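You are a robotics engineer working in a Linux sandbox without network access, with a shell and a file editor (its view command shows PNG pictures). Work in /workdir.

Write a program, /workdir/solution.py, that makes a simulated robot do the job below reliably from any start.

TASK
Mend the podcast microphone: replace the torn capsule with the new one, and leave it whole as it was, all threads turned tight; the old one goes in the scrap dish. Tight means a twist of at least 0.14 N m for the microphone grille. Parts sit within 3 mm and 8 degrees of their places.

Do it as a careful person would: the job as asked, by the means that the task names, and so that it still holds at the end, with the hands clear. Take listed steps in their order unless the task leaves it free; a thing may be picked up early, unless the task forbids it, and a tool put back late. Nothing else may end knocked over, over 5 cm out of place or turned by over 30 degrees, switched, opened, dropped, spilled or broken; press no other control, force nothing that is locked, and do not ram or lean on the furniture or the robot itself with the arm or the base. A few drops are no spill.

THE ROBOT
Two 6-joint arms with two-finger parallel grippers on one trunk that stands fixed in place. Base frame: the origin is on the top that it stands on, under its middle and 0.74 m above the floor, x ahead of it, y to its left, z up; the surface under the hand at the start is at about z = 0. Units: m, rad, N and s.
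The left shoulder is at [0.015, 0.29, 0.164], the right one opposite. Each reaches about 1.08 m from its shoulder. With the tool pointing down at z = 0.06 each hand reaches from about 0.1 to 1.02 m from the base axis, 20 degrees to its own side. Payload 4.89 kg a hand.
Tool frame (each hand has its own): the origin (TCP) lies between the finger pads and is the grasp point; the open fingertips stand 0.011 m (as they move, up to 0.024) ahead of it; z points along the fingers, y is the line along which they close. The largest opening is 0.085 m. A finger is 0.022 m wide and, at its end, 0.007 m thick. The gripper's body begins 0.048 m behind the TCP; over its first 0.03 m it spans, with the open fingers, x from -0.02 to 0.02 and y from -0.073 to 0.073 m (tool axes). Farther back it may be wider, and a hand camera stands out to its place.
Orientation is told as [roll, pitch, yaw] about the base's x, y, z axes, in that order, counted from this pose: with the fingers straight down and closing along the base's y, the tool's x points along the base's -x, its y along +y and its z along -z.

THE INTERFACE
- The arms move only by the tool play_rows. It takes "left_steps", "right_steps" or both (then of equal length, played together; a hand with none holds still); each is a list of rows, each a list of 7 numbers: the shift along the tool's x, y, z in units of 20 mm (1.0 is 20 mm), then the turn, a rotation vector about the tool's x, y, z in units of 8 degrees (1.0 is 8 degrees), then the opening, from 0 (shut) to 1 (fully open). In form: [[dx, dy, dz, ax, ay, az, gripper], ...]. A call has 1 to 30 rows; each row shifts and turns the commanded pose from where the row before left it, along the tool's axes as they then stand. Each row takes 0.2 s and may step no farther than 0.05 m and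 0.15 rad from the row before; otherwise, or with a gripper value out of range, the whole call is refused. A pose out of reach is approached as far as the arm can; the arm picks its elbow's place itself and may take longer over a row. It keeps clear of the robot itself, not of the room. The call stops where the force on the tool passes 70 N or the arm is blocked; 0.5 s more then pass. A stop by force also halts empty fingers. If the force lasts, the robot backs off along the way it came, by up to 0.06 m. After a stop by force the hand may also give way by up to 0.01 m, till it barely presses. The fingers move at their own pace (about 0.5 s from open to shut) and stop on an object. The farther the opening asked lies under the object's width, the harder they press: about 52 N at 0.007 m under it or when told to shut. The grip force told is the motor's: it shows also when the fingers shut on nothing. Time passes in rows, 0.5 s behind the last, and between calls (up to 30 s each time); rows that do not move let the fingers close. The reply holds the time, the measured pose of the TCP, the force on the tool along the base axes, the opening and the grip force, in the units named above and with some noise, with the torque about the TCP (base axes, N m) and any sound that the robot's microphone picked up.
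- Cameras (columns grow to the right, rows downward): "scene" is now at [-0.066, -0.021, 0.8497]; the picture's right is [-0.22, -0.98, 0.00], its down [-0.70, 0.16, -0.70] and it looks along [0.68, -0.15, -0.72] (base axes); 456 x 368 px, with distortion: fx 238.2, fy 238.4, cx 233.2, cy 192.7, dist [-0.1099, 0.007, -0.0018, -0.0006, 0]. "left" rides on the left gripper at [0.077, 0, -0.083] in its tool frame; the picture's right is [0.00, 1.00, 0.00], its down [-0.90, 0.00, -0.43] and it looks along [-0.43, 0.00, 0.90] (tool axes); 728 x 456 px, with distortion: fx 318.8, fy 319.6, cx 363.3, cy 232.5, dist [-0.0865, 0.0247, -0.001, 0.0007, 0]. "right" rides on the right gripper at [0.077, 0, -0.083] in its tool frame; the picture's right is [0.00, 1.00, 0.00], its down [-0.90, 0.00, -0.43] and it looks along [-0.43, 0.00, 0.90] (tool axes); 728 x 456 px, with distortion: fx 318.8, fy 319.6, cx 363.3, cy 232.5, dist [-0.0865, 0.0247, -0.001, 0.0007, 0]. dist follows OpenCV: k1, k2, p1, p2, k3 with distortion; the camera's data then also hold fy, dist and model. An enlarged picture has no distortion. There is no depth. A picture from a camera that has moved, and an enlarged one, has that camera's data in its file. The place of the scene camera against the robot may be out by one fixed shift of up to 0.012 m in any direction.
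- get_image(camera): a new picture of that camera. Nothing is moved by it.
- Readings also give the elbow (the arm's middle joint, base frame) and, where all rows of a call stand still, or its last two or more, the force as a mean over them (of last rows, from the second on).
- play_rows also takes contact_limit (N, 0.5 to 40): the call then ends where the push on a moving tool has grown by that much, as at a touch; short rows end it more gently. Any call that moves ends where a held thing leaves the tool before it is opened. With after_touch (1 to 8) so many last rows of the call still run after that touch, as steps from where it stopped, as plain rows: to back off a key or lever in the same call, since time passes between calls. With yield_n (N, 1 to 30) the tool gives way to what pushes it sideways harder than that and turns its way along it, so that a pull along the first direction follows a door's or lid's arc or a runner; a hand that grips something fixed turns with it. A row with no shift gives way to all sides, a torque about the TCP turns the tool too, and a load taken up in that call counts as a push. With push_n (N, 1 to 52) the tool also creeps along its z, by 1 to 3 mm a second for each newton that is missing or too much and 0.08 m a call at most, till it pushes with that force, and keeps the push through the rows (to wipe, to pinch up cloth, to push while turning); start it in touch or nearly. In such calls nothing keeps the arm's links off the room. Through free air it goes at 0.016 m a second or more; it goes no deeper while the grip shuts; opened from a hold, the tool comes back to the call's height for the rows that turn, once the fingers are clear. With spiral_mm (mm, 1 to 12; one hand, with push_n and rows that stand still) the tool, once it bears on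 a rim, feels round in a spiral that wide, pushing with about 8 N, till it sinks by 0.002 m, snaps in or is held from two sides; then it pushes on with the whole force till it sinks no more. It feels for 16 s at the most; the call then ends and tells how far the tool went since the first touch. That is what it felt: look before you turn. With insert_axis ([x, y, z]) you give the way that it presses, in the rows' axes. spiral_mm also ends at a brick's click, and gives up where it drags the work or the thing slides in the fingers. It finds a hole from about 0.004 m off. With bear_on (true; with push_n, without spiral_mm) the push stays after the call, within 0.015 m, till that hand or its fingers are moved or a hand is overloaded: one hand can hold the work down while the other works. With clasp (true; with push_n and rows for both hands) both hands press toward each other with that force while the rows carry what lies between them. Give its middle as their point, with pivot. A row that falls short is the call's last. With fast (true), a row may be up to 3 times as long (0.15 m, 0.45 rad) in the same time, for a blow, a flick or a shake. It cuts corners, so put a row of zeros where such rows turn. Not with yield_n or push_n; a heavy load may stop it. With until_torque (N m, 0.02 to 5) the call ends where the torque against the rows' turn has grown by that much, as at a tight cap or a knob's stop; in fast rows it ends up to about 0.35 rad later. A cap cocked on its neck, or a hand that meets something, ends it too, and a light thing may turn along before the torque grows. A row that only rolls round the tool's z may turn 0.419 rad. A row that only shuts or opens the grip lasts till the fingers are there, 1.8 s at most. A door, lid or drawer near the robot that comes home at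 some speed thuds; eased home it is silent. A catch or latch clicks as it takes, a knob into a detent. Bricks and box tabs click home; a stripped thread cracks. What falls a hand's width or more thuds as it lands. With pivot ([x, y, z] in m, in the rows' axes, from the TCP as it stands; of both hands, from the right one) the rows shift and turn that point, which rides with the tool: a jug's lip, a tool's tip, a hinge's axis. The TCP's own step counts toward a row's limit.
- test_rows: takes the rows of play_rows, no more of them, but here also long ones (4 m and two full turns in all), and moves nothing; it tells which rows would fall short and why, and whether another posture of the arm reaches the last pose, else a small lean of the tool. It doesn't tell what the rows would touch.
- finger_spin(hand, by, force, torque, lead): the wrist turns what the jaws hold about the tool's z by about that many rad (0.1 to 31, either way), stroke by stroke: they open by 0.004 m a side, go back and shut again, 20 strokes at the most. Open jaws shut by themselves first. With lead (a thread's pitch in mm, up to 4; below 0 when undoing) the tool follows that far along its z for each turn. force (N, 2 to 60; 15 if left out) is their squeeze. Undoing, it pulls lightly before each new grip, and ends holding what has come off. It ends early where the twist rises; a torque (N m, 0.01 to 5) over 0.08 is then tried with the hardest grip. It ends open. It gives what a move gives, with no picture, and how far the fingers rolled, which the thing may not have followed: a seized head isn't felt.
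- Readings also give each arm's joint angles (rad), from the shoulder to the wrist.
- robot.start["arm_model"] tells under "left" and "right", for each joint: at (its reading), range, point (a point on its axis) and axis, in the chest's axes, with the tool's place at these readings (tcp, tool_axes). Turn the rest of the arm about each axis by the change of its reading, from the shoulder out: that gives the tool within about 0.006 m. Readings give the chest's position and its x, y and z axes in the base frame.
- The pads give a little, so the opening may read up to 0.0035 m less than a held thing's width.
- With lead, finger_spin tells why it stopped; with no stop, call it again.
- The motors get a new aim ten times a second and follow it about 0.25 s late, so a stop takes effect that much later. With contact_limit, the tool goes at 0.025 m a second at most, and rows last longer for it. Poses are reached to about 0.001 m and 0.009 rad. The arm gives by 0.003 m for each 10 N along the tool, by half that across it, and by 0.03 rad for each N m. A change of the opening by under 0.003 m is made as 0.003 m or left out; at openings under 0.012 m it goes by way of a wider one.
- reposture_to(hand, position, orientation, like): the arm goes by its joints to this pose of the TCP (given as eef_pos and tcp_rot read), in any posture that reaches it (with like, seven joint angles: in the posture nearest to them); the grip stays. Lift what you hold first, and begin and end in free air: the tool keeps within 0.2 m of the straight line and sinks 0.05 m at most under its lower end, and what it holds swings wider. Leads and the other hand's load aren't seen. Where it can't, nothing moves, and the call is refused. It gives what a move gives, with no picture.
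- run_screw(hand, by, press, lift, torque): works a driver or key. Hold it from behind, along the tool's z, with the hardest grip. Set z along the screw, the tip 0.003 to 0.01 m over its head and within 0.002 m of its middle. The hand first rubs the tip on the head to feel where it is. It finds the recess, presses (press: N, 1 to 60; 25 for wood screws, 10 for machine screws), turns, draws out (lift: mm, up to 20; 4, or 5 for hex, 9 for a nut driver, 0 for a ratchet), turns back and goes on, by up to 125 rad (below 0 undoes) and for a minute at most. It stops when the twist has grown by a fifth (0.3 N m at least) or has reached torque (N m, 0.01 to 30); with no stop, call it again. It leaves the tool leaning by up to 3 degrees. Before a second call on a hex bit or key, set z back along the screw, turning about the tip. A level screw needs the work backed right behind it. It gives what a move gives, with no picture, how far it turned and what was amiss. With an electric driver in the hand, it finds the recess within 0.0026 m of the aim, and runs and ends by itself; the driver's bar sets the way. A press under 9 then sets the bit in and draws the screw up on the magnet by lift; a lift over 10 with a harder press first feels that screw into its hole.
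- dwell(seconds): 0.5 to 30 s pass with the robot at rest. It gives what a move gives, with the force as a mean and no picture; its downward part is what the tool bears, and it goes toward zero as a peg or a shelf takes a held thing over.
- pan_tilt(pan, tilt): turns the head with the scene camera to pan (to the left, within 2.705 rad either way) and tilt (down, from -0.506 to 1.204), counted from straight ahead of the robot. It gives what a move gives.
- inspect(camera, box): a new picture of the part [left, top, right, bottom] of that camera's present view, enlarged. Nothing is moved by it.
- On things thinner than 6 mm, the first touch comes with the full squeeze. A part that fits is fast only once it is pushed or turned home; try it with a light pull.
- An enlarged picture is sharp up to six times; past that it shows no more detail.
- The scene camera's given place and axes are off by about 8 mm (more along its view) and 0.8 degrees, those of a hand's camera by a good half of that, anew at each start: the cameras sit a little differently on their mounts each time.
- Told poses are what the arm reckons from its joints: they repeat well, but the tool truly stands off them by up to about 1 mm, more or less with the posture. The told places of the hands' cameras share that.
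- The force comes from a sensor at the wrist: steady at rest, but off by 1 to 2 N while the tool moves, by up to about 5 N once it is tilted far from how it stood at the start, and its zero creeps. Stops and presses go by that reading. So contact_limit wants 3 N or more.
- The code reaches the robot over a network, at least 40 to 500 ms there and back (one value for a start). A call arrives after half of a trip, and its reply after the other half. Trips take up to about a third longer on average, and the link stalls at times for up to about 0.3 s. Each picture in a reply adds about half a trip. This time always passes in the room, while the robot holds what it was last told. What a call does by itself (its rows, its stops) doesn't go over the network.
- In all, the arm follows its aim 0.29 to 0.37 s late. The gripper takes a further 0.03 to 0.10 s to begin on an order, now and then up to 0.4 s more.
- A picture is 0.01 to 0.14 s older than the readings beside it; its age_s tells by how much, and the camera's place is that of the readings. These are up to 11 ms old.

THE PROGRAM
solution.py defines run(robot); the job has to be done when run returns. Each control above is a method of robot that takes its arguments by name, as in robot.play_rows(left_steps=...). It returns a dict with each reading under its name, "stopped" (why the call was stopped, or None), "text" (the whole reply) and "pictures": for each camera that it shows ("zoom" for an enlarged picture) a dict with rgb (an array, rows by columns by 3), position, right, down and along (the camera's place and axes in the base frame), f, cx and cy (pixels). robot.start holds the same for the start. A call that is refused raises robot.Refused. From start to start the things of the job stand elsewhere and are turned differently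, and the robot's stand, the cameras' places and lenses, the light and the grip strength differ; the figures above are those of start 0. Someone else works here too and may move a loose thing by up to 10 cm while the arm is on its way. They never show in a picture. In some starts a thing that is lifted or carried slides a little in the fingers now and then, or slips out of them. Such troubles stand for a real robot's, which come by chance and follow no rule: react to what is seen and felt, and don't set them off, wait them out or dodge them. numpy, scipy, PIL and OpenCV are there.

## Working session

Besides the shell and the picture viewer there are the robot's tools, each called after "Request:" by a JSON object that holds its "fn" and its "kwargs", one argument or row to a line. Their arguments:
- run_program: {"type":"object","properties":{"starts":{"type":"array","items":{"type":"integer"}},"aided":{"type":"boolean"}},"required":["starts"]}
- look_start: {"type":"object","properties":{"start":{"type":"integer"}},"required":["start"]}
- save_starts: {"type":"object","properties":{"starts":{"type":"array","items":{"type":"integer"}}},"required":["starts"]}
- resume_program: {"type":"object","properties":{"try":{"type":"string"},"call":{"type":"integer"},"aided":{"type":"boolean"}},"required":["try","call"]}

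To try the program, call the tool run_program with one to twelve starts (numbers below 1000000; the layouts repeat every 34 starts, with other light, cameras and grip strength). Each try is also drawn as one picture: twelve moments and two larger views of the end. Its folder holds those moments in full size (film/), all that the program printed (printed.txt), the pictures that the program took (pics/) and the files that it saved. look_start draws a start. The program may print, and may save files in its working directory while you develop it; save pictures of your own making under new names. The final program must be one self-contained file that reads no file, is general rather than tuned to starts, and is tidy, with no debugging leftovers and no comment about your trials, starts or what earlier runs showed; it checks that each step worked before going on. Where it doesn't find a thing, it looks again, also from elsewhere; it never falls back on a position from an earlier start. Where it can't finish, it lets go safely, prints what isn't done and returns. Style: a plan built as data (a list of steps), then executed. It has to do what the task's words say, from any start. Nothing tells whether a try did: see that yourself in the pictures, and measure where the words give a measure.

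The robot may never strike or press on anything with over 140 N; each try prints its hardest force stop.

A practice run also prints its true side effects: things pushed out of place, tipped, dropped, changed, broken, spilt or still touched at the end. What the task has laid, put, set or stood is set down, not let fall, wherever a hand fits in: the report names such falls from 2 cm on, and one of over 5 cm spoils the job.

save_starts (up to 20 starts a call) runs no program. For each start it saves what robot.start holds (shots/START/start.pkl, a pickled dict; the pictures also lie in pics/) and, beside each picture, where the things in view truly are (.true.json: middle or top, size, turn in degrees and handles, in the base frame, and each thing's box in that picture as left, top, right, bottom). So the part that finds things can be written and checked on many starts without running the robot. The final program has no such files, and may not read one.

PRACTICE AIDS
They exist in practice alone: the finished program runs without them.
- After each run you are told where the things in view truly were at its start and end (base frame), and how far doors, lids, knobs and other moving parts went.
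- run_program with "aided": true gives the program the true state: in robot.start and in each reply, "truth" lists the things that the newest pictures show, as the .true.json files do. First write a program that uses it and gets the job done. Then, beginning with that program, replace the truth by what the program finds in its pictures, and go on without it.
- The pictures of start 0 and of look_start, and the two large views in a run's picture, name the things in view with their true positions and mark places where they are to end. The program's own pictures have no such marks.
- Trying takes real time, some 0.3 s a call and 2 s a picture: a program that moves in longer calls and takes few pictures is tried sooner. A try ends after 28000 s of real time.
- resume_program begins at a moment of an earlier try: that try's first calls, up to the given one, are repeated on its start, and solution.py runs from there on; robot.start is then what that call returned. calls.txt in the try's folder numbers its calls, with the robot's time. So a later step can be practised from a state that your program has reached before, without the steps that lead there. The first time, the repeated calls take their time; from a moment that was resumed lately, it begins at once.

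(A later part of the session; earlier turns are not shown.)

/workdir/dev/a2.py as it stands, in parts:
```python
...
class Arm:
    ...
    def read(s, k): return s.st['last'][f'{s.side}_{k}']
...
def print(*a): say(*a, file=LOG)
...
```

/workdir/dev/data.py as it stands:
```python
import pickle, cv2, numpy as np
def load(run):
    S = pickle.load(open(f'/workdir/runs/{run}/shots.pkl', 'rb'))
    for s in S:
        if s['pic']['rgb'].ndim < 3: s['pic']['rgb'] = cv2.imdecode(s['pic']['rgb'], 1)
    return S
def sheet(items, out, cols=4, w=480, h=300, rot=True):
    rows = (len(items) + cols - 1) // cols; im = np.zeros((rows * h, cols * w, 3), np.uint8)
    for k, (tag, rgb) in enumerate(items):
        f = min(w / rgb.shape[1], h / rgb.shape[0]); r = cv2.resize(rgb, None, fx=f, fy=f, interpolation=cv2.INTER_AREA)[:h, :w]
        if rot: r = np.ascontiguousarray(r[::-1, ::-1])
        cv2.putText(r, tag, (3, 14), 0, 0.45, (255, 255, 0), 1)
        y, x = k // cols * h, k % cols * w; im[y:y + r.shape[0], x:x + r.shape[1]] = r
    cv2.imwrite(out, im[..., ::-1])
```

```bash
cd /workdir; cat > /tmp/v.py <<'EOF'
import sys; sys.path.insert(0,'/workdir/dev')
from data import *
S=load('019_start5')
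for i,s in enumerate(S):
    p=s['pic']; print(i,s['tag'],s['side'][0],p['rgb'].shape[:2],round(p['f']),round(p['cx']),round(p['cy']),end=' | ')
print(S[1]['pic'].keys(), S[1]['pic']['along'],S[0]['pic']['along'])
tags=['side whole','side on microphone grille','side on inner pop screen','side old0','side new capsule','side new0']
sheet([(s['tag'],s['pic']['rgb']) for s in S if s['tag'] in tags],'/tmp/s.png',3,660,415)
EOF
python /tmp/v.py
```

```text
0 survey r (456, 728) 319 363 232 | 1 cal r (453, 728) 817 367 401 | 2 cal r (453, 728) 680 363 285 | 3 cal r (453, 728) 631 370 282 | 4 cal r (453, 728) 632 366 280 | 5 side whole l (453, 728) 556 364 256 | 6 top foam windscreen r (453, 728) 654 365 272 | 7 side on foam windscreen l (453, 728) 1009 364 116 | 8 off foam windscreen l (453, 728) 957 367 -74 | 9 held foam windscreen r (453, 728) 477 366 88 | 10 top microphone grille r (453, 728) 629 368 262 | 11 side on microphone grille l (453, 728) 1008 370 110 | 12 off microphone grille l (453, 728) 964 370 -41 | 13 held microphone grille r (453, 728) 477 366 88 | 14 top inner pop screen r (453, 728) 609 367 252 | 15 side on inner pop screen l (453, 728) 1008 370 110 | 16 off inner pop screen l (453, 728) 979 372 -20 | 17 held inner pop screen r (453, 728) 477 366 88 | 18 top old r (453, 728) 695 367 246 | 19 side old0 l (453, 728) 1613 376 78 | 20 top held r (453, 728) 1004 370 231 | 21 dish r (456, 728) 319 363 232 | 22 dish near r (456, 728) 319 363 232 | 23 dish after r (456, 728) 319 363 232 | 24 top empty r (453, 728) 626 366 212 | 25 slot r (453, 728) 1355 368 190 | 26 fetch new r (453, 728) 1247 365 211 | 27 held new r (453, 728) 903 367 56 | 28 carry new capsule r (456, 728) 319 363 232 | 29 side new capsule l (453, 728) 2264 374 70 | 30 own new capsule r (453, 728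) 792 364 174 | 31 side touch l (453, 728) 1869 372 62 | 32 side new0 l (453, 728) 1596 373 82 | 33 top new r (453, 728) 695 365 243 | 34 fetch inner pop screen r (453, 728) 814 365 236 | 35 carry inner pop screen r (456, 728) 319 363 232 | 36 side inner pop screen l (453, 728) 1086 369 -8 | 37 own inner pop screen r (453, 728) 472 363 156 | 38 side done inner pop screen l (453, 728) 1006 368 113 | 39 fetch microphone grille r (453, 728) 804 365 235 | 40 carry microphone grille r (456, 728) 319 363 232 | 41 side microphone grille l (453, 728) 1076 369 -34 | 42 own microphone grille r (453, 728) 496 366 164 | 43 side grille on l (453, 728) 1616 371 114 | 44 side done microphone grille l (453, 728) 1006 368 113 | 45 fetch foam windscreen r (453, 728) 756 369 210 | 46 carry foam windscreen r (456, 728) 319 363 232 | 47 side foam windscreen l (453, 728) 1060 369 -68 | 48 own foam windscreen r (453, 728) 452 364 147 | 49 side foam started l (453, 728) 1060 369 -71 | 50 side done foam windscreen l (453, 728) 1006 368 113 | dict_keys(['position', 'right', 'down', 'along', 'f', 'cx', 'cy', 'age_s', 'rgb']) [ 4.286e-01 -8.000e-04 -9.035e-01] [ 4.286e-01 -8.000e-04 -9.035e-01]
```

View /tmp/s.png

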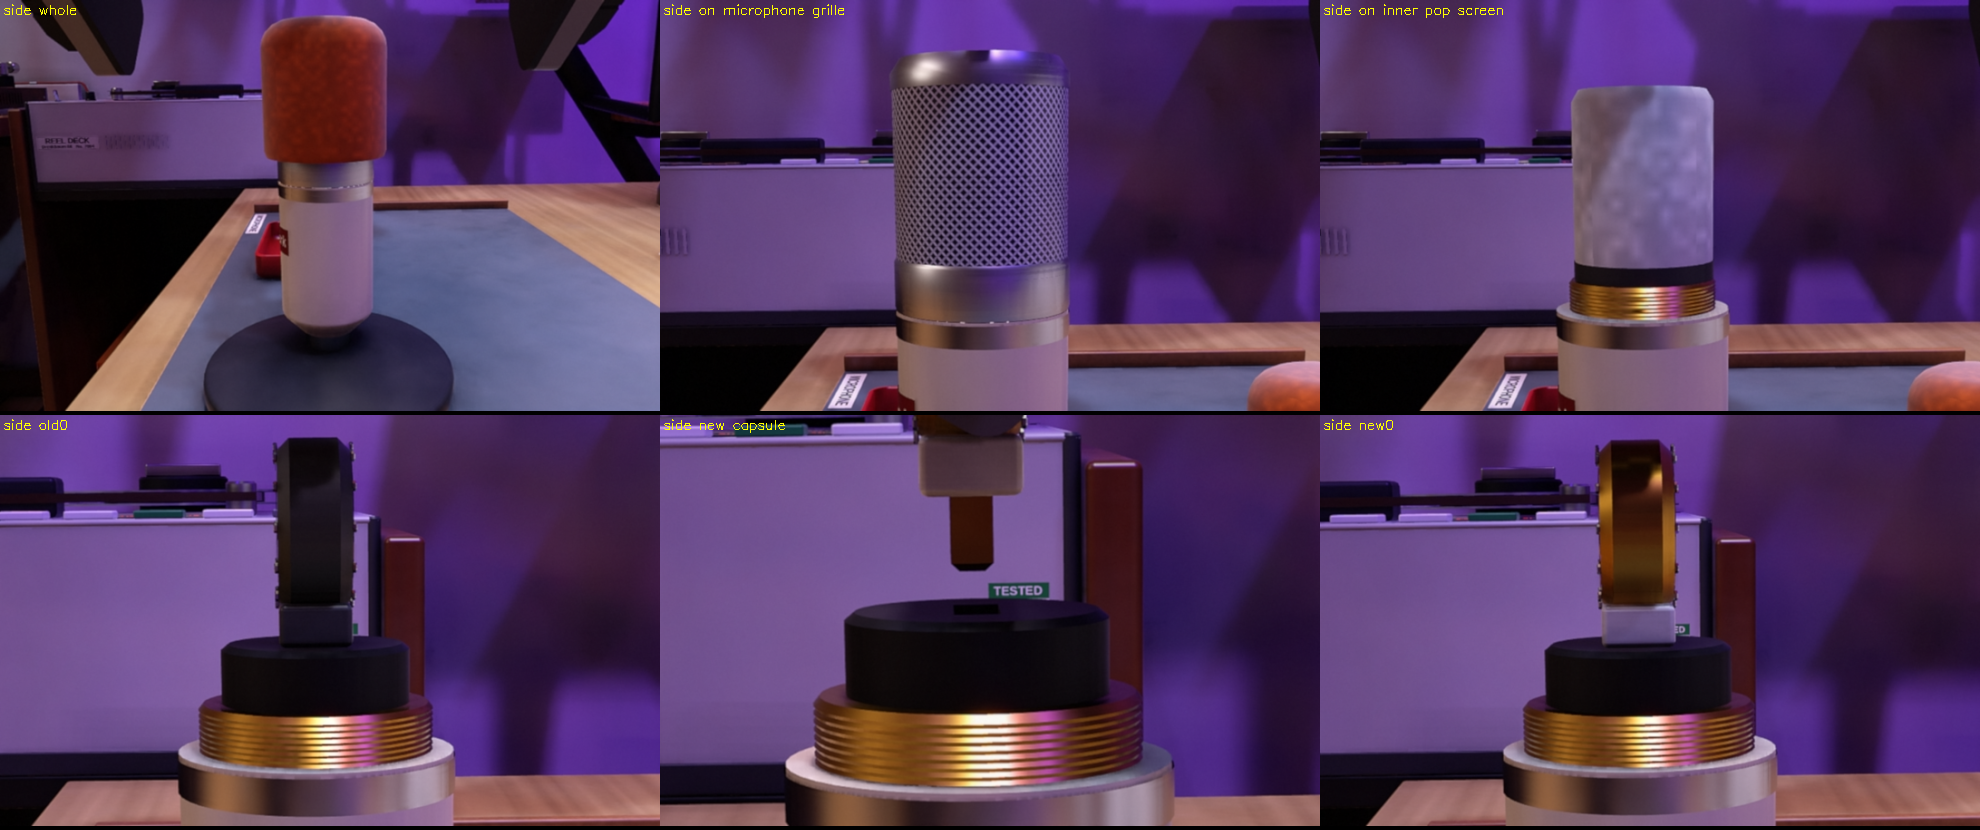

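```bash
cd /workdir; cat > /tmp/v.py <<'EOF'
import sys; sys.path.insert(0,'/workdir/dev')
from data import *
S=load('019_start5')
sheet([(str(i)+S[i]['tag'],S[i]['pic']['rgb']) for i in (0,2,10,14,18,25,26,30,34,37,39,42)],'/tmp/s.png',4,495,310)
EOF
python /tmp/v.py
```

```text
(no output)
```

View /tmp/s.png

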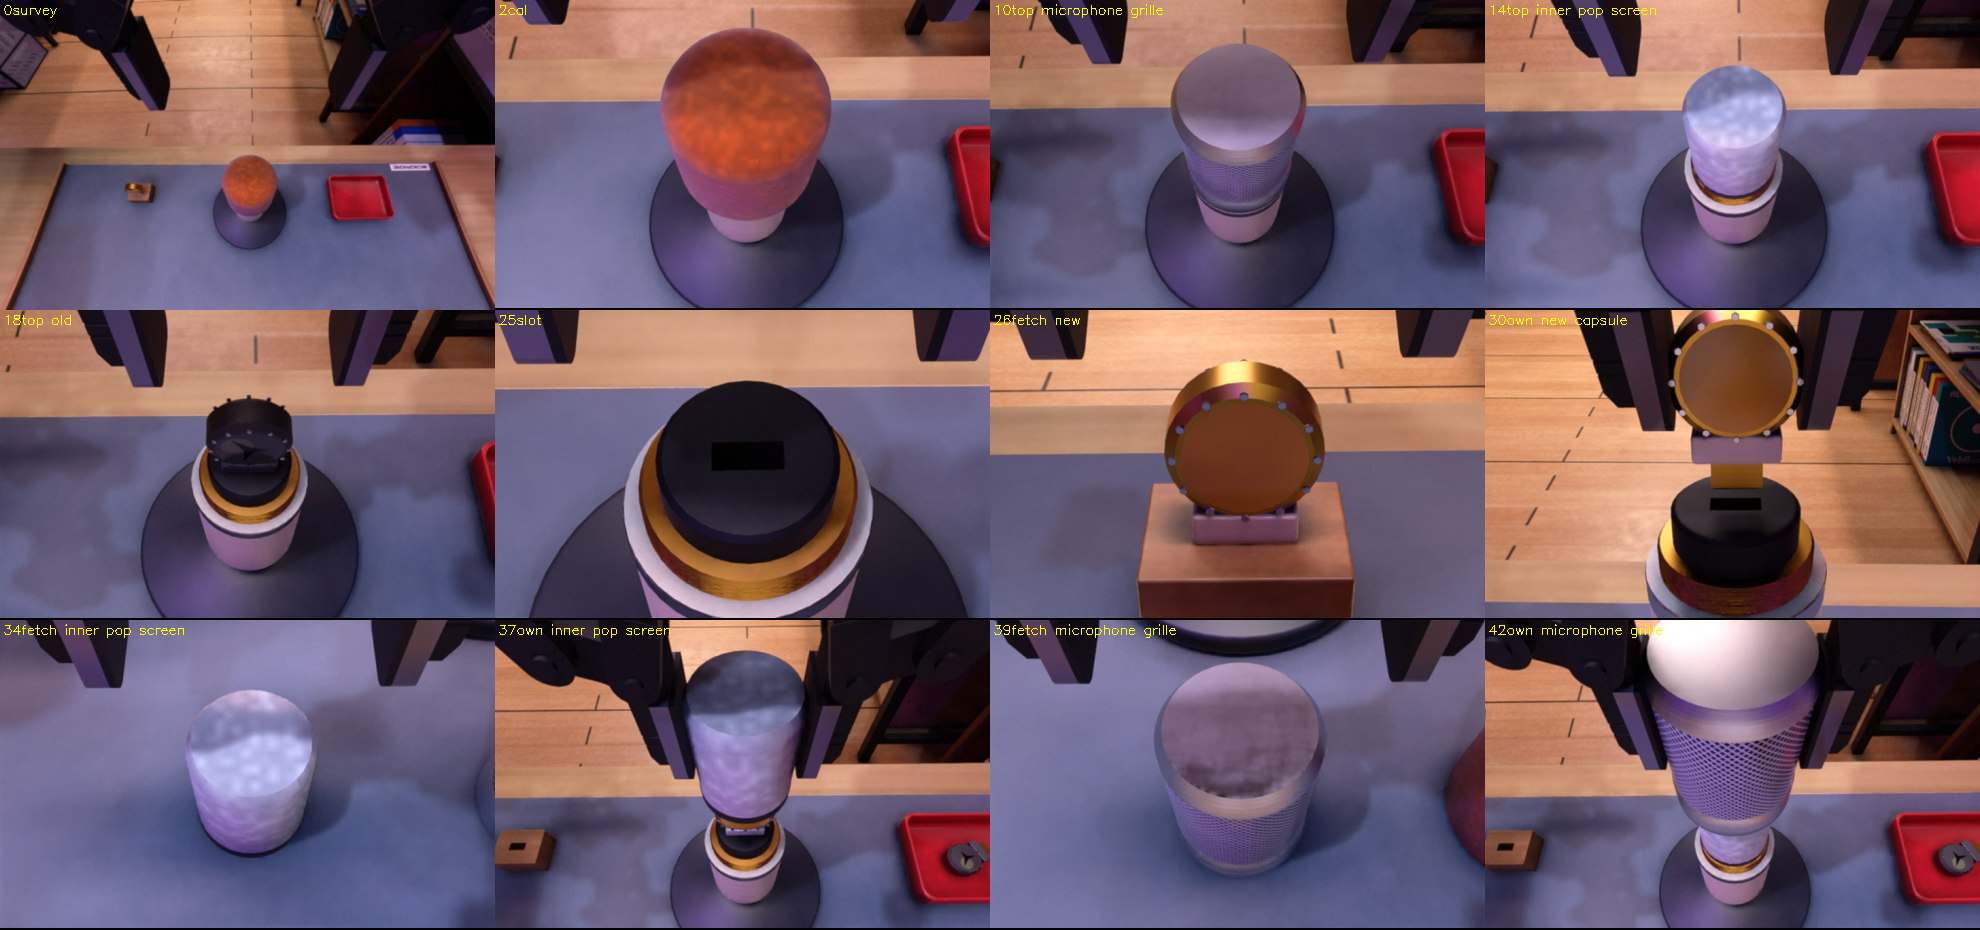

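```bash
mkdir -p /workdir/src; cd /workdir; cat > src/10_vision.py <<'EOF'
# ---------------------------------------------------------------- shapes

class Lathe:
    """A solid of revolution. The profile lists (radius, height, crease) in mm from the foot up."""

    def __init__(self, profile, centre=(0, 0, 0), axes=np.eye(3)):
        rows = np.array(profile, float)
        self.r, self.z, self.crease = rows[:, 0] * MM, rows[:, 1] * MM, rows[:, 2] > 0
        self.centre, self.axes = np.array(centre) * MM, axes

    def holds(self, points):
        q = (points - self.centre) @ self.axes
        height = q[..., 2]
        within = (height > self.z[0] + SKIN) & (height < self.z[-1] - SKIN)
        return within & (np.hypot(q[..., 0], q[..., 1]) < np.interp(height, self.z, self.r) - SKIN)

    def edges(self, eye, spacing):
        """Points and directions of the creases, and of the outline as seen from the eye."""
        eye = (eye - self.centre) @ self.axes
        r, z = np.r_[0, self.r, 0], np.r_[self.z[0], self.z, self.z[-1]]
        out, up = np.diff(z), -np.diff(r)
        points, directions = [], []
        for i in range(1, len(r) - 1):
            angle = np.linspace(0, 2 * np.pi, int(2 * np.pi * r[i] / spacing) + 8, endpoint=False)
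            radial = np.c_[np.cos(angle), np.sin(angle), 0 * angle]
            below, above = (out[k] * (radial @ eye - r[i]) + up[k] * (eye[2] - z[i]) > 0 for k in (i - 1, i))
            seen = below | above if self.crease[i - 1] else below != above
            points.append(r[i] * radial[seen] + z[i] * UP)
            directions.append(np.cross(UP, radial[seen]))
            cosine = (r[i] - up[i] * (eye[2] - z[i]) / max(out[i], 1e-9)) / np.hypot(*eye[:2])
            if out[i] > 0 and abs(cosine) < 1:
                for angle in np.arctan2(eye[1], eye[0]) + np.array([1, -1]) * np.arccos(cosine):
                    radial = np.array([np.cos(angle), np.sin(angle), 0])
                    line = segment(r[i] * radial + z[i] * UP, r[i + 1] * radial + z[i + 1] * UP, spacing)
                    points.append(line[0])
                    directions.append(line[1])
        return np.vstack(points) @ self.axes.T + self.centre, np.vstack(directions) @ self.axes.T


class Block:
    """A box between two corners given in mm; a flat one is just a drawn rectangle."""

    def __init__(self, low, high):
        self.low, self.high = np.array(low) * MM, np.array(high) * MM

    def holds(self, points):
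        return ((points > self.low + SKIN) & (points < self.high - SKIN)).all(-1)

    def edges(self, eye, spacing):
        corners = np.unique(list(itertools.product(*zip(self.low, self.high))), axis=0)
        lines = [segment(a, b, spacing) for a, b in itertools.combinations(corners, 2) if (a != b).sum() == 1]
        return np.vstack([line[0] for line in lines]), np.vstack([line[1] for line in lines])


def segment(a, b, spacing):
    length = np.linalg.norm(b - a)
    count = int(length / spacing + 0.5)
    share = (np.arange(count)[:, None] + 0.5) / max(count, 1)
    return a + share * (b - a), np.tile((b - a) / length, (count, 1))


class Body:
    """Solids with a common pose. One without solids stands for the error in a camera's told pose."""

    def __init__(self, solids=(), position=(0, 0, 0), axes=np.eye(3)):
        self.solids, self.position, self.axes = solids, np.array(position, float), axes

    def nudged(self, step):
        return self.position + step[:3], spin(step[3:]) @ self.axes

    def holds(self, points):
        local = (points - self.position) @ self.axes
        return np.any([solid.holds(local) for solid in self.solids], axis=0)


# ---------------------------------------------------------------- seeing

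class View:
    """An undistorted picture in which the outlines of bodies are sought."""

    def __init__(self, picture, mount, screens=()):
        self.rgb, self.mount, self.screens = picture['rgb'], mount, list(screens)
        self.origin = np.array(picture['position'])
        self.axes = np.array([picture['right'], picture['down'], picture['along']])
        self.f, self.middle = picture['f'], np.array([picture['cx'], picture['cy']])
        self.size = np.array(self.rgb.shape[1::-1])
        self.tones = np.log(cv2.GaussianBlur(self.rgb.astype(np.float32), (0, 0), 0.9) + 15)
        self.grains = {}

    @property
    def eye(self):
        return self.origin - self.mount.position @ self.mount.axes @ self.axes

    def project(self, points, mount=None):
        shift, turn = mount or (self.mount.position, self.mount.axes)
        q = (points - self.origin) @ (turn @ self.axes).T + shift
        return self.f * q[..., :2] / np.maximum(q[..., 2:], 1e-3) + self.middle

    def on_plane(self, pixels, height):
        rays = np.c_[(pixels - self.middle) / self.f, np.ones(len(pixels))] @ self.mount.axes @ self.axes
        return self.eye + rays * (height - self.eye[2]) / np.minimum(rays[:, 2:], -1e-3)

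    def shows(self, pixels, margin=2):
        return ((pixels > margin) & (pixels < self.size - 1 - margin)).all(-1)

    def pixel(self, point):
        """The length that one pixel covers at this point."""
        return np.linalg.norm(point - self.eye) / self.f

    def outline(self, body, others=(), spacing=4):
        """The body's unhidden edge points in its own frame, with the edges' normals in the picture."""
        eye = (self.eye - body.position) @ body.axes
        parts = [solid.edges(eye, spacing * self.pixel(body.position)) for solid in body.solids]
        local, along = (np.vstack(each) for each in zip(*parts))
        points = local @ body.axes.T + body.position
        sight = self.eye - points
        sight /= np.linalg.norm(sight, axis=1, keepdims=True)
        rays = points[:, None] + sight[:, None] * SIGHT_STEPS[:, None]
        hidden = np.any([each.holds(rays).any(1) for each in {body, *others, *self.screens}], axis=0)
        tangent = self.project(points + 1e-4 * along @ body.axes.T) - self.project(points)
        normals = tangent[:, ::-1] * [1, -1] / (np.linalg.norm(tangent, axis=1, keepdims=True) + 1e-12)
        return local[~hidden], normals[~hidden]

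    def grain(self, blur):
        """Per pixel the doubled angle of the edge there, as a vector that is long only at clear edges."""
        if blur not in self.grains:
            gx, gy = (cv2.Sobel(self.tones, cv2.CV_32F, *order, scale=1 / 8) for order in ((1, 0), (0, 1)))
            xx, yy, xy = (cv2.GaussianBlur(m.sum(2), (0, 0), blur) for m in (gx * gx, gy * gy, gx * gy))
            self.grains[blur] = np.dstack([xx - yy, 2 * xy]) / (xx + yy + FAINT_EDGE ** 2)[..., None]
        return self.grains[blur]

    def agreement(self, body, shifts=np.zeros((1, 3)), others=(), blur=1, spacing=4):
        """How well the picture's edges follow the body's (1 at best), for each shift of the body."""
        local, normals = self.outline(body, others, spacing)
        pixels = self.project(local @ body.axes.T + body.position + shifts[:, None])
        shown = self.shows(pixels)
        u, v = np.where(shown[..., None], pixels + 0.5, 0).astype(int).transpose(2, 0, 1)
        doubled = np.c_[normals[:, 0] ** 2 - normals[:, 1] ** 2, 2 * normals[:, 0] * normals[:, 1]]
        votes = (self.grain(blur)[v, u] * doubled).sum(-1) * shown
        return votes.sum(1) / np.maximum(shown.sum(1), 0.4 * len(local) + 5)

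    def nearest_edges(self, pixels, normals, reach):
        """Signed distance along each normal to the clearest edge within reach, and how clear that is."""
        steps = np.arange(-reach - 1, reach + 1.1, 0.5)
        across = pixels[:, None] + steps[:, None] * normals[:, None]
        tangents = (normals[:, ::-1] * [1, -1])[:, None]
        strips = [(across + k * tangents).astype(np.float32) for k in (-2, -1, 0, 1, 2)]
        tones = np.mean([cv2.remap(self.tones, strip, None, cv2.INTER_LINEAR) for strip in strips], axis=0)
        slope = np.linalg.norm(tones[:, 2:] - tones[:, :-2], axis=2)
        before, at, after, steps = slope[:, :-2], slope[:, 1:-1], slope[:, 2:], steps[2:-2]
        merit = ((at > before) & (at >= after)) * np.sqrt(at) * np.exp(-(steps / reach) ** 2)
        best = np.arange(len(pixels)), merit.argmax(1)
        before, at, after = before[best], at[best], after[best]
        offset = steps[best[1]] + 0.25 * (after - before) / np.maximum(2 * at - before - after, 1e-6)
        return offset, (merit[best] > 0) * at ** 2 / (at ** 2 + FAINT_EDGE ** 2)


def fit(views, bodies, freedom, reaches=(6, 4, 2.5, 2.5)):
    """Move the bodies and mounts named in freedom (spread of shift and turn) till the outlines match."""
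    free = list(freedom)
    spread = np.array([freedom[each] for each in free], float)
    loose = spread > 0
    moved = np.zeros(loose.sum())

    def poses(step):
        steps = np.zeros(spread.shape)
        steps[loose] = step * spread[loose]
        return {each: each.nudged(row) for each, row in zip(free, steps)}

    for reach in reaches:
        marks = []
        for view, body in itertools.product(views, bodies):
            local, normals = view.outline(body, bodies)
            pixels = view.project(local @ body.axes.T + body.position)
            shown = view.shows(pixels, reach + 3)
            if shown.any():
                offset, weight = view.nearest_edges(pixels[shown], normals[shown], reach)
                target = (pixels[shown] * normals[shown]).sum(1) + offset
                marks.append((view, body, local[shown], normals[shown], target, weight))
        if not marks:
            return

        def misses(step):
            pose, rows = poses(step), []
            for view, body, local, normals, target, _ in marks:
                position, axes = pose.get(body, (body.position, body.axes))
                pixels = view.project(local @ axes.T + position, pose.get(view.mount))
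                rows.append((pixels * normals).sum(1) - target)
            return np.concatenate(rows)

        step, unit = np.zeros(len(moved)), np.eye(len(moved))
        miss = misses(step)
        slopes = np.array([misses(1e-3 * row) - miss for row in unit]).T / 1e-3
        clear = np.concatenate([mark[-1] for mark in marks])
        for _ in range(8):
            weighted = slopes.T * clear / (1 + ((miss + slopes @ step) / (0.3 * reach)) ** 2) ** 2 / PIXEL_DOUBT ** 2
            step = -np.linalg.solve(weighted @ slopes + unit, weighted @ miss + moved)
        moved += step
        for each, (position, axes) in poses(step).items():
            each.position, each.axes = position, axes
EOF
cat > src/00_head.py <<'EOF'
import itertools

import cv2
import numpy as np
from scipy.spatial.transform import Rotation

MM, DEG = 1e-3, np.pi / 180
UP, FLAT = np.array([0.0, 0.0, 1.0]), np.array([1.0, 1.0, 0.0])
SKIN = 0.3 * MM
SIGHT_STEPS = np.geomspace(1, 160, 36) * MM
FAINT_EDGE = 0.015
PIXEL_DOUBT = 3.0


def spin(vector):
    return Rotation.from_rotvec(vector).as_matrix()


EOF
cat > dev/vz.py <<'EOF'
import sys, glob; sys.path.insert(0,'/workdir/dev')
from data import *
exec(open('/workdir/src/00_head.py').read()); exec(open('/workdir/src/10_vision.py').read())
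np.set_printoptions(precision=2,suppress=True,linewidth=200)
def draw(view, bodies, scale=1.0, spacing=4):
    im=cv2.resize(view.rgb,None,fx=scale,fy=scale,interpolation=cv2.INTER_CUBIC)
    im=(255*(im/255.)**0.7).astype(np.uint8)
    for b in bodies:
        l,n=view.outline(b,bodies,spacing)
        for u,v in (view.project(l@b.axes.T+b.position)+0.5)*scale-0.5:
            if abs(u)<5000 and abs(v)<5000: cv2.circle(im,(int(round(u*16)),int(round(v*16))),12,(0,255,0),-1,cv2.LINE_AA,4)
    return im
EOF
cat > /tmp/t1.py <<'EOF'
exec(open('/workdir/dev/vz.py').read())
BASE=[(65,0,1),(65,8,1),(9,8.1,0),(9,18,0),(23,28,0),(23,102,0)]
HEAD=[(24,102,1),(24,110,1),(20.3,110.01,0),(20.3,118,1),(16.3,118.01,0),(16.3,127,1),(15.3,128,1)]
FOAM=[(30,0,1),(30,52,0),(29,57,0),(26.5,61,0),(23,63.3,0),(19,64,0)]
GRILLE=[(24,0,1),(24,14,1),(24,60,0),(20.5,66,1)]
S=load('019_start5'); M=np.array([0.59,-0.015,0.01])
mr,ml=Body(),Body()
mic=Body([Lathe(BASE+HEAD),Lathe(FOAM,(0,0,122)),Lathe(GRILLE,(0,0,110))],M)
V=[View(s['pic'],mr) for s in S[1:5]]; VL=View(S[5]['pic'],ml)
import time; t=time.time()
fit(V,[mic],{mr:[.004]*3+[.008]*3,mic:[.005,.005,0,0,0,0]},(24,16,10,6,4,2.5,2.5))
print(time.time()-t,mr.position*1e3,Rotation.from_matrix(mr.axes).as_rotvec()/DEG,(mic.position-M)*1e3,[v.agreement(mic) for v in V])
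fit([VL],[mic],{ml:[.004]*3+[.008]*3},(24,16,10,6,4,2.5,2.5))
print(ml.position*1e3,Rotation.from_matrix(ml.axes).as_rotvec()/DEG,VL.agreement(mic))
sheet([('',draw(v,[mic],1.35)) for v in (V[0],V[1],V[2],VL)],'/tmp/s.png',2,983,612)
EOF
python /tmp/t1.py
```

```text
0.2438499927520752 [-0.15 -0.46 -5.6 ] [ 0.38 -0.37 -0.18] [-1.05 -0.13  0.  ] [array([0.92]), array([0.89]), array([0.92]), array([0.92])]
[ 1.12  2.37 -0.24] [-0.45 -0.   -0.38] [0.67]
```

View /tmp/s.png

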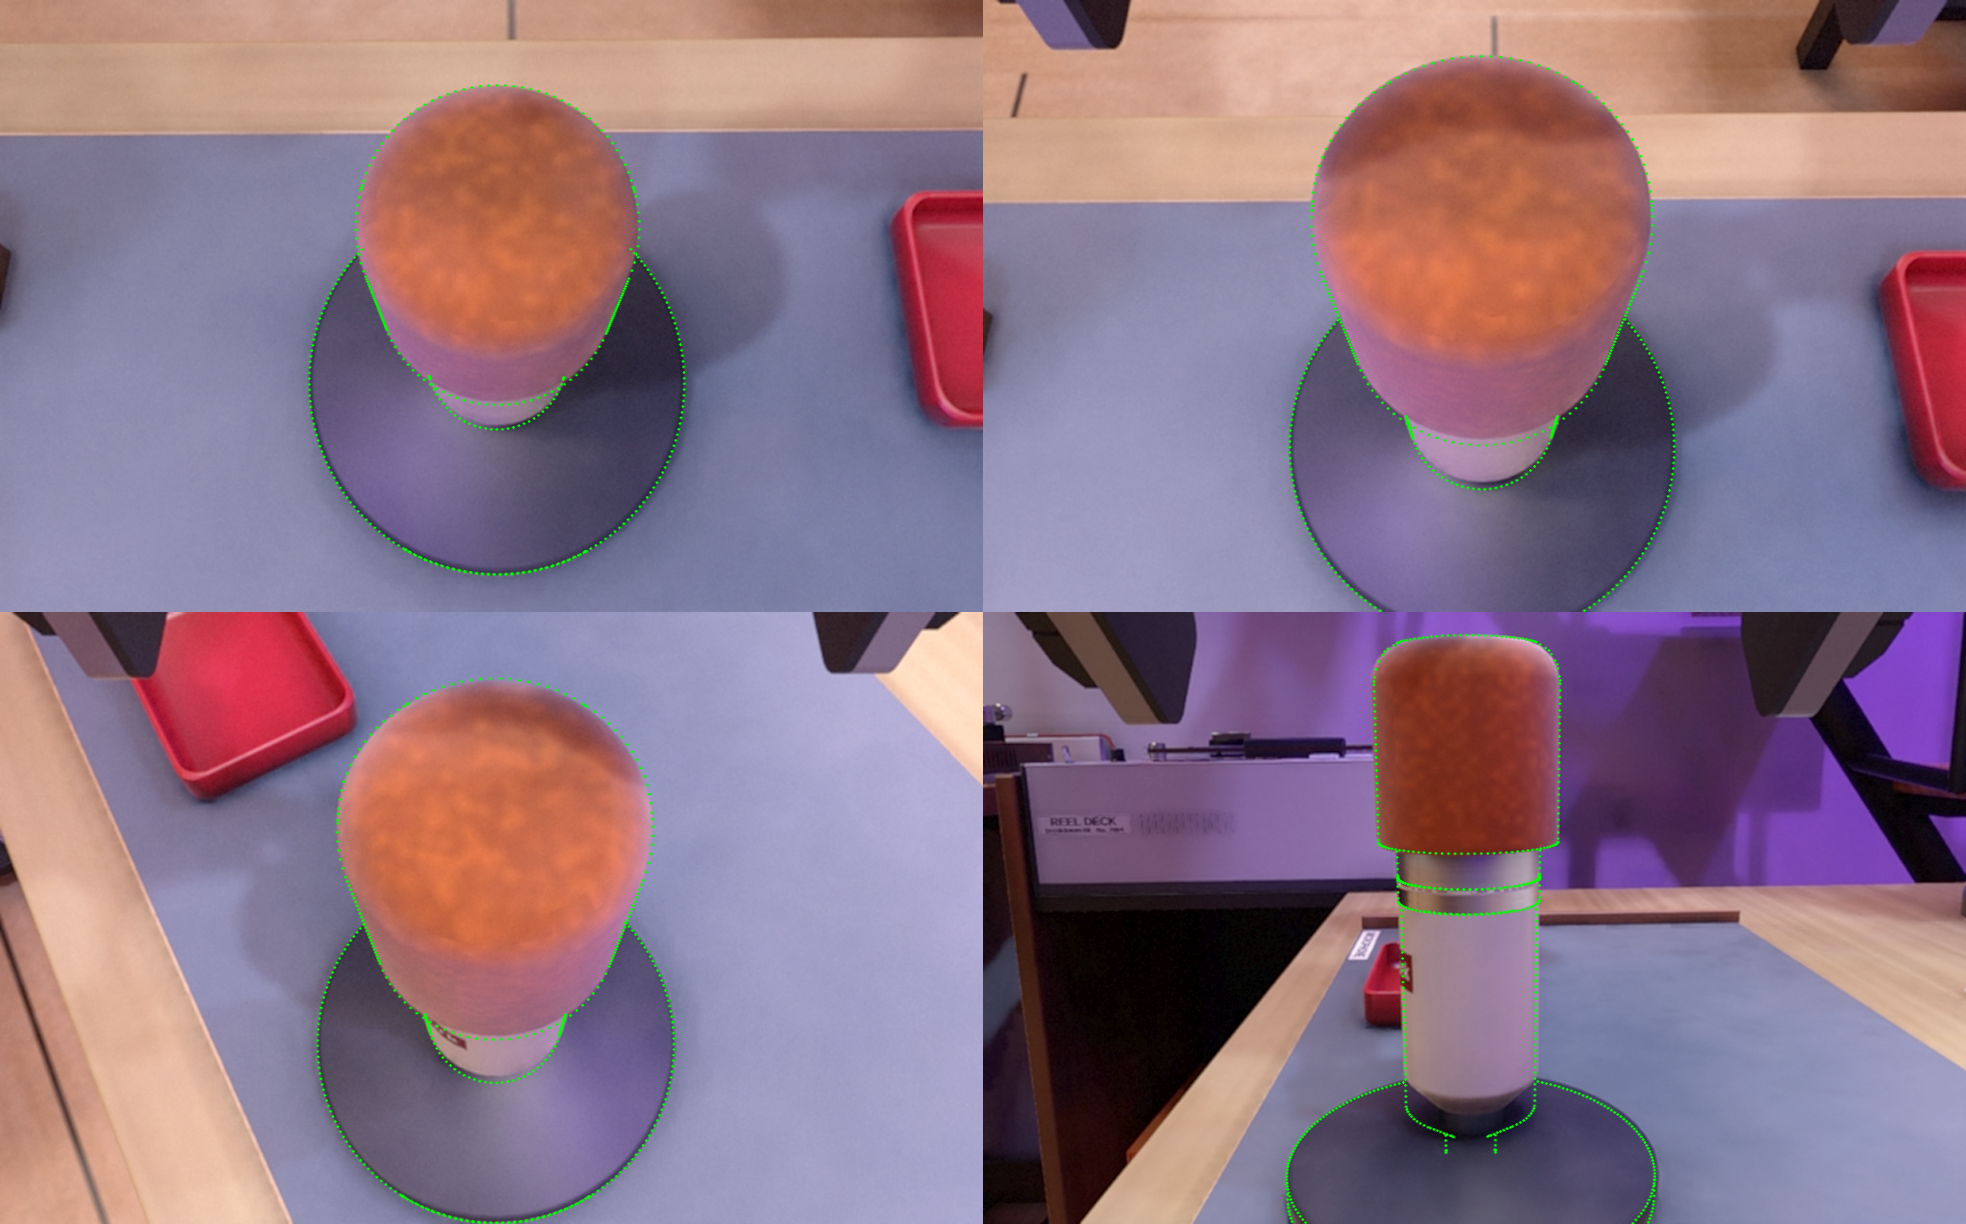

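```bash
cd /workdir; cat > dev/tune.py <<'EOF'
exec(open('/workdir/dev/vz.py').read())
import pickle
ACROSS=np.array([[0,0,1.],[1,0,0],[0,1,0]])
BASE=Lathe([(65,0,1),(65,8,1),(64,9,0),(11,9.1,0),(11,23,0),(17,28,1),(23,36,1),(23,102,0),(24,102.01,1),(24,110,1),(20.3,110.01,0),(20.3,118,1),(16.3,118.01,0),(16.3,127,1),(15.3,128,1)])
FOAM=Lathe([(29,0,1),(30,1,0),(30,52,0),(29,57,0),(26.5,61,0),(23,63.3,0),(19,64,0)])
GRILLE=Lathe([(24,0,1),(24,14,1),(24,60,1),(20.5,66,1)])
SCREEN=Lathe([(19,0,1),(19,5,1),(19,48,0),(17.5,50,1)])
DISC=Lathe([(12.3,-6,1),(14.5,-4,0),(14.5,4,0),(12.3,6,1)],(0,0,28.5),ACROSS)
SADDLE=Block((-6,-9.5,9),(6,9.5,15)); BLADE=Block((-2.5,-5.5,0),(2.5,5.5,9)); SLOT=Block((-2.7,-5.8,128),(2.7,5.8,128))
SOL=dict(BASE=BASE,FOAM=FOAM,GRILLE=GRILLE,SCREEN=SCREEN,DISC=DISC,SADDLE=SADDLE,BLADE=BLADE,SLOT=SLOT)
FIX={('BASE','r',0),('BASE','z',0),('BASE','z',14),('FOAM','z',0),('FOAM','z',6),('GRILLE','z',0),('GRILLE','z',3),('SCREEN','z',0),('SCREEN','z',3),('SLOT','l',2),('SLOT','h',2)}
def fingers(tool):
    p,R,w=tool; w=w*500
    return Body([Block((-12,w-1,-50),(12,w+22,22)),Block((-12,-w-22,-50),(12,-w+1,22)),Block((-22,-75,-150),(22,75,-25))],p,R)
SEAT={'foam':(FOAM,122),'grille':(GRILLE,110),'screen':(SCREEN,118)}
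NAMES={'foam':'foam windscreen','grille':'microphone grille','screen':'inner pop screen'}
def truth_body(solids,t,foot=None):
    p=np.array(t['centre'])*FLAT+UP*(t['foot_top_z'][0] if foot is None else foot)
    return Body(solids,p,spin(UP*DEG*(t['yaw']-90)))
def groups(run):
    S=load(run); mr,ml=Body(),Body(); T={}
    for s in S: T.setdefault(s['tag'],[]).append(s)
    def V(*tags): return [View(s['pic'],mr if s['side']=='right' else ml,[fingers(t) for t in s['tools'].values()]) for t in tags for s in (T[t] if t=='cal' else T[t][-1:])]
    G=[]
    def add(tags,stack,extra=None):
        k=T[tags[0]][-1]['known']; m=k['podcast microphone']; bodies=[]
        mic=truth_body([BASE]+([SLOT] if not stack or extra=='new' else []),m,0.01); bodies.append(mic); fr={mic:[.002,.002,.0005,0,0,.03 if SLOT in mic.solids else 0]}; tied=[]
        for n in stack:
            if n in SEAT: b=Body([SEAT[n][0]],mic.position+UP*SEAT[n][1]*MM); fr[b]=[.002,.002,0.0005,0,0,0]
            else: b=Body([DISC,SADDLE,BLADE],mic.position+UP*119*MM,mic.axes); fr[b]=[.002,.002,0.0005,0,0,0.03]
            bodies.append(b)
        if extra:
            b=truth_body([DISC,SADDLE,BLADE],k['new capsule']) if extra=='new' else truth_body([SEAT[extra][0]],k[NAMES[extra]])
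            bodies.append(b); fr[b]=[.002]*3+[.02,.02,.03*(extra=='new')]
        G.append((tags[0],V(*tags),bodies,fr,len(stack)))
    add(['cal','side whole','top foam windscreen'],['grille','foam'])
    add(['top microphone grille','side on microphone grille'],['grille'])
    add(['top inner pop screen','side on inner pop screen'],['screen'])
    add(['top old','side old0'],['cap'])
    add(['top empty','slot'],[])
    add(['side new capsule','own new capsule'],[],'new')
    add(['top new','side new0'],['cap'])
    add(['side inner pop screen','own inner pop screen'],['cap'],'screen')
    add(['side microphone grille','own microphone grille'],['screen'],'grille')
    for n in SEAT:
        b=truth_body([SEAT[n][0]],T['fetch '+NAMES[n]][0]['known'][NAMES[n]],0.01)
        G.append(('fetch '+n,[View(T['fetch '+NAMES[n]][0]['pic'],mr,[fingers(T['fetch '+NAMES[n]][0]['tools']['right'])])],[b],{b:[.002,.002,0,0,0,0]},0))
    b=truth_body([DISC,SADDLE],T['fetch new'][-1]['known']['new capsule'])
    G.append(('fetch new',V('fetch new'),[b],{b:[.002,.002,0.0005,0,0,0.03]},0))
    return mr,ml,G
IDX={}
for n,s in SOL.items():
    for key in ([(n,c,i) for c in 'rz' for i in range(len(s.r))] if isinstance(s,Lathe) else [(n,c,i) for c in 'lh' for i in range(3)]): IDX[key]=len(IDX)
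NAME={id(s):n for n,s in SOL.items()}
def shape_jac(s,local):
    J=np.zeros((len(local),3,len(IDX))); n=NAME[id(s)]; k=np.arange(len(local))
    if isinstance(s,Lathe):
        q=(local-s.centre)@s.axes; r=np.hypot(q[:,0],q[:,1]); P=np.c_[s.r,s.z]; d=np.diff(P,axis=0); w=np.c_[r,q[:,2]][:,None]-P[:-1]
        t=np.clip((w*d).sum(2)/(d*d).sum(1),0,1); i=np.linalg.norm(w-t[...,None]*d,axis=2).argmin(1); t=t[k,i]
        er=(q*FLAT/r[:,None])@s.axes.T
        for o,ww in ((0,1-t),(1,t)):
            J[k,:,IDX[n,'r',0]+i+o]+=er*ww[:,None]; J[k,:,IDX[n,'z',0]+i+o]+=s.axes[:,2]*ww[:,None]
    else:
        t=(local-s.low)/np.maximum(s.high-s.low,1e-9)
        for i in range(3): J[:,i,IDX[n,'l',i]]=1-t[:,i]; J[:,i,IDX[n,'h',i]]=t[:,i]
    return J
def normal_eq(mr,ml,G,reach):
    free={mr:[.003]*3+[.006]*3,ml:[.003]*3+[.006]*3}; owner={}
    for g in G:
        for j,b in enumerate(g[2]):
            if 1<=j<=g[4]: owner[b]=g[2][0]
            else: free[b]=g[3][b]; owner[b]=b
    col={b:6*i for i,b in enumerate(free)}; N=6*len(free); H=np.zeros((N+len(IDX),)*2); gr=np.zeros(len(H))
    for _,views,bodies,_,_ in G:
        for v in views:
            for b in bodies:
                for s in b.solids:
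                    l,n=v.outline(Body([s],b.position,b.axes),bodies); P=l@b.axes.T+b.position; px=v.project(P); ok=v.shows(px,reach+3)
                    if not ok.any(): continue
                    l,n,P,px=l[ok],n[ok],P[ok],px[ok]; off,w=v.nearest_edges(px,n,reach)
                    dP=np.stack([((v.project(P+1e-6*e)-px)*n).sum(1)/1e-6 for e in np.eye(3)],1)
                    J=np.zeros((len(l),len(H))); o=owner[b]; c=col[o]
                    J[:,c:c+3]=dP; J[:,c+3:c+6]=np.cross(P-o.position,dP)
                    c=col[v.mount]
                    for i in range(6): J[:,c+i]=((v.project(P,v.mount.nudged(1e-6*np.eye(6)[i]))-px)*n).sum(1)/1e-6
                    J[:,N:]=np.einsum('ni,nik->nk',dP@b.axes,shape_jac(s,l))
                    w=w/(1+(off/(0.3*reach))**2)**2/9
                    H+=J.T*w@J; gr+=J.T*w@off
    sp=np.concatenate([free[b] for b in free]); H[range(N),range(N)]+=1/np.maximum(sp,1e-8)**2
    for m in (mr,ml): gr[col[m]:col[m]+6]-=np.r_[m.position,Rotation.from_matrix(m.axes).as_rotvec()]/np.array(free[m])**2
    return H,gr,N,free,owner
if __name__=='__main__':
    runs=[r.split('/')[-1] for r in sorted(glob.glob('/workdir/runs/019_*'))]
    D=[groups(r) for r in runs]
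    for mr,ml,G in D:
        _,V,B,fr,_=G[0]
        fit(V,B,{mr:[.004]*3+[.008]*3,ml:[.004]*3+[.008]*3},(24,16,10,6,4))
        for _,V,B,fr,ns in G[1:]:
            old=[(b.position,b.axes) for b in B]; fit(V,B,fr,(14,10,6,4))
            for j in range(1,ns+1): B[j].position=B[0].position+old[j][0]-old[0][0]
    for reach in (8,6,5,4,3,3,2.5,2.5):
        E=[normal_eq(*d,reach) for d in D]; A=np.diag([1e14 if k in FIX else 1/.0004**2 for k in IDX]); b=np.zeros(len(IDX))
        for H,g,N,_,_ in E:
            X=np.linalg.solve(H[:N,:N],np.c_[H[:N,N:],g[:N]]); A+=H[N:,N:]-H[N:,:N]@X[:,:-1]; b+=g[N:]-H[N:,:N]@X[:,-1]
        ds=np.linalg.solve(A,b)
        for H,g,N,free,owner in E:
            st=np.linalg.solve(H[:N,:N],g[:N]-H[:N,N:]@ds).reshape(-1,6); st=dict(zip(free,st))
            for x in set(free)|set(owner): x.position,x.axes=x.nudged(st[owner.get(x,x)])
        for (n,c,i),j in IDX.items(): getattr(SOL[n],{'r':'r','z':'z','l':'low','h':'high'}[c])[i]+=ds[j]
        for s in SOL.values():
            if isinstance(s,Lathe): s.z=np.maximum.accumulate(s.z)+1e-7*np.arange(len(s.z))
        print(reach,np.abs(ds).max()*1e3)
    for n,s in SOL.items(): print(n,[(round(float(a)*1e3,1),round(float(b)*1e3,1),int(c)) for a,b,c in zip(s.r,s.z,s.crease)] if isinstance(s,Lathe) else (s.low*1e3,s.high*1e3))
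    for r,(mr,ml,G) in zip(runs,D): print(r,mr.position*1e3,Rotation.from_matrix(mr.axes).as_rotvec()/DEG,ml.position*1e3,(G[0][2][0].position*1e3+2.5)%5-2.5,np.array([min(v.agreement(b,others=g[2])[0] for b in g[2][-1:] for v in g[1]) for g in G]))
    G=D[int(sys.argv[1])][2]
    sheet([(g[0],draw(v,g[2],0.9,5)) for g in G[1:7] for v in g[1]],'/tmp/s.png',3,655,408)
    sheet([(g[0],draw(v,g[2],0.9,5)) for g in G[7:] for v in g[1]]+[('',draw(G[0][1][4],G[0][2],0.9,5))],'/tmp/s2.png',3,655,408)
EOF
time python dev/tune.py 7
```

```text
8 1.8158134022779904
6 1.46393432775668
5 1.0316399411796429
4 0.9846475896418271
3 0.6074492809251791
3 0.4116243929674506
2.5 0.1798149452203643
2.5 0.07669340898082608
BASE [(65.0, 0.0, 1), (65.0, 9.1, 1), (64.0, 11.5, 0), (11.1, 11.6, 0), (10.6, 23.8, 0), (16.3, 29.2, 1), (23.7, 42.6, 1), (23.6, 102.9, 0), (23.7, 103.0, 1), (23.6, 109.8, 1), (20.0, 110.9, 0), (19.8, 118.2, 1), (15.9, 118.5, 0), (15.9, 127.0, 1), (14.8, 128.0, 1)]
FOAM [(28.6, -0.0, 1), (30.1, 4.2, 0), (29.9, 51.7, 0), (29.4, 55.2, 0), (27.3, 59.4, 0), (22.3, 63.2, 0), (18.4, 64.0, 0)]
GRILLE [(23.7, 0.0, 1), (23.3, 14.3, 1), (23.7, 59.9, 1), (21.0, 66.0, 1)]
SCREEN [(18.9, -0.0, 1), (18.9, 4.7, 1), (18.9, 46.9, 0), (17.0, 50.0, 1)]
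DISC [(12.4, -6.0, 1), (14.3, -4.0, 0), (14.3, 4.0, 0), (12.1, 6.1, 1)]
SADDLE (array([-5.93, -9.81,  9.16]), array([ 6.1 ,  9.88, 15.29]))
BLADE (array([-2.41, -5.64,  0.43]), array([2.56, 5.89, 8.86]))
SLOT (array([ -2.67,  -6.19, 128.  ]), array([  2.74,   6.22, 128.  ]))
019_start0 [ 2.93 -4.54 -5.18] [ 0.04  0.37 -0.01] [-1.73  4.55  5.43] [-0.57  0.33 -0.12] [0.94 0.57 0.86 0.49 0.88 0.35 0.58 0.85 0.73 0.95 0.83 0.91 0.71]
019_start10 [ 3.12 -1.78  4.44] [ 0.08 -0.24 -0.15] [ 3.76 -0.96  4.88] [-0.13 -0.15  0.06] [0.4  0.33 0.47 0.28 0.9  0.03 0.23 0.32 0.37 0.95 0.74 0.88 0.68]
019_start11 [-0.18  2.08  5.  ] [-0.19 -0.1   0.02] [ 0.07  1.38 -9.46] [ 0.66 -0.1  -0.27] [0.93 0.57 0.86 0.52 0.56 0.43 0.45 0.71 0.66 0.94 0.86 0.91 0.72]
019_start12 [-3.61 -1.86  2.64] [0.38 0.49 0.33] [ 2.34  2.01 -6.59] [0.34 0.33 0.09] [0.93 0.56 0.84 0.49 0.93 0.25 0.56 0.8  0.73 0.96 0.68 0.9  0.72]
019_start24 [ 3.07 -0.08  4.1 ] [0.26 0.44 0.06] [-2.46 -1.23  3.83] [ 0.58  0.43 -0.14] [0.37 0.31 0.38 0.29 0.91 0.03 0.31 0.43 0.26 0.95 0.84 0.88 0.68]
019_start4 [-3.35  2.29  1.83] [ 0.01 -0.5  -0.16] [-0.61  1.49  1.43] [ 0.09 -0.25 -0.03] [0.38 0.32 0.51 0.27 0.93 0.05 0.24 0.34 0.33 0.95 0.84 0.93 0.72]
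019_start40 [6.6  3.52 6.47] [ 0.31  0.2  -0.1 ] [ 2.94  1.59 -5.35] [-0.39  0.78 -0.21] [0.93 0.57 0.87 0.49 0.91 0.43 0.56 0.8  0.68 0.94 0.81 0.86 0.7 ]
019_start5 [-0.17  0.44 -5.27] [ 0.56 -0.36 -0.27] [ 1.85  2.66 -3.12] [-0.86 -0.05 -0.04] [0.93 0.57 0.86 0.52 0.92 0.4  0.53 0.86 0.74 0.96 0.85 0.89 0.72]
019_start57 [-1.56  0.2  -1.9 ] [ 0.15 -0.8  -0.34] [0.62 1.97 4.89] [-0.68 -0.06 -0.28] [0.93 0.57 0.87 0.5  0.92 0.44 0.41 0.85 0.73 0.95 0.85 0.92 0.72]
019_start7 [-1.52 -1.46  5.51] [-0.21 -0.02  0.22] [ 3.32 -0.44 -6.93] [ 0.5  -0.27  0.01] [0.93 0.58 0.86 0.5  0.91 0.49 0.57 0.86 0.72 0.95 0.85 0.93 0.73]
019_start8 [0.08 0.15 2.88] [ 0.32 -0.07 -0.09] [ 0.83  1.13 -0.72] [-0.22 -0.15  0.12] [0.93 0.56 0.85 0.53 0.93 0.54 0.56 0.87 0.73 0.95 0.83 0.92 0.73]
019_start9 [ 2.65 -1.83 -1.41] [-0.09 -0.15 -0.18] [-1.24 -2.65 -1.95] [0.6  0.2  0.19] [0.92 0.53 0.86 0.57 0.91 0.46 0.6  0.84 0.73 0.96 0.84 0.88 0.72]
real	1m38.462s
user	2m31.344s
sys	0m3.163s
```

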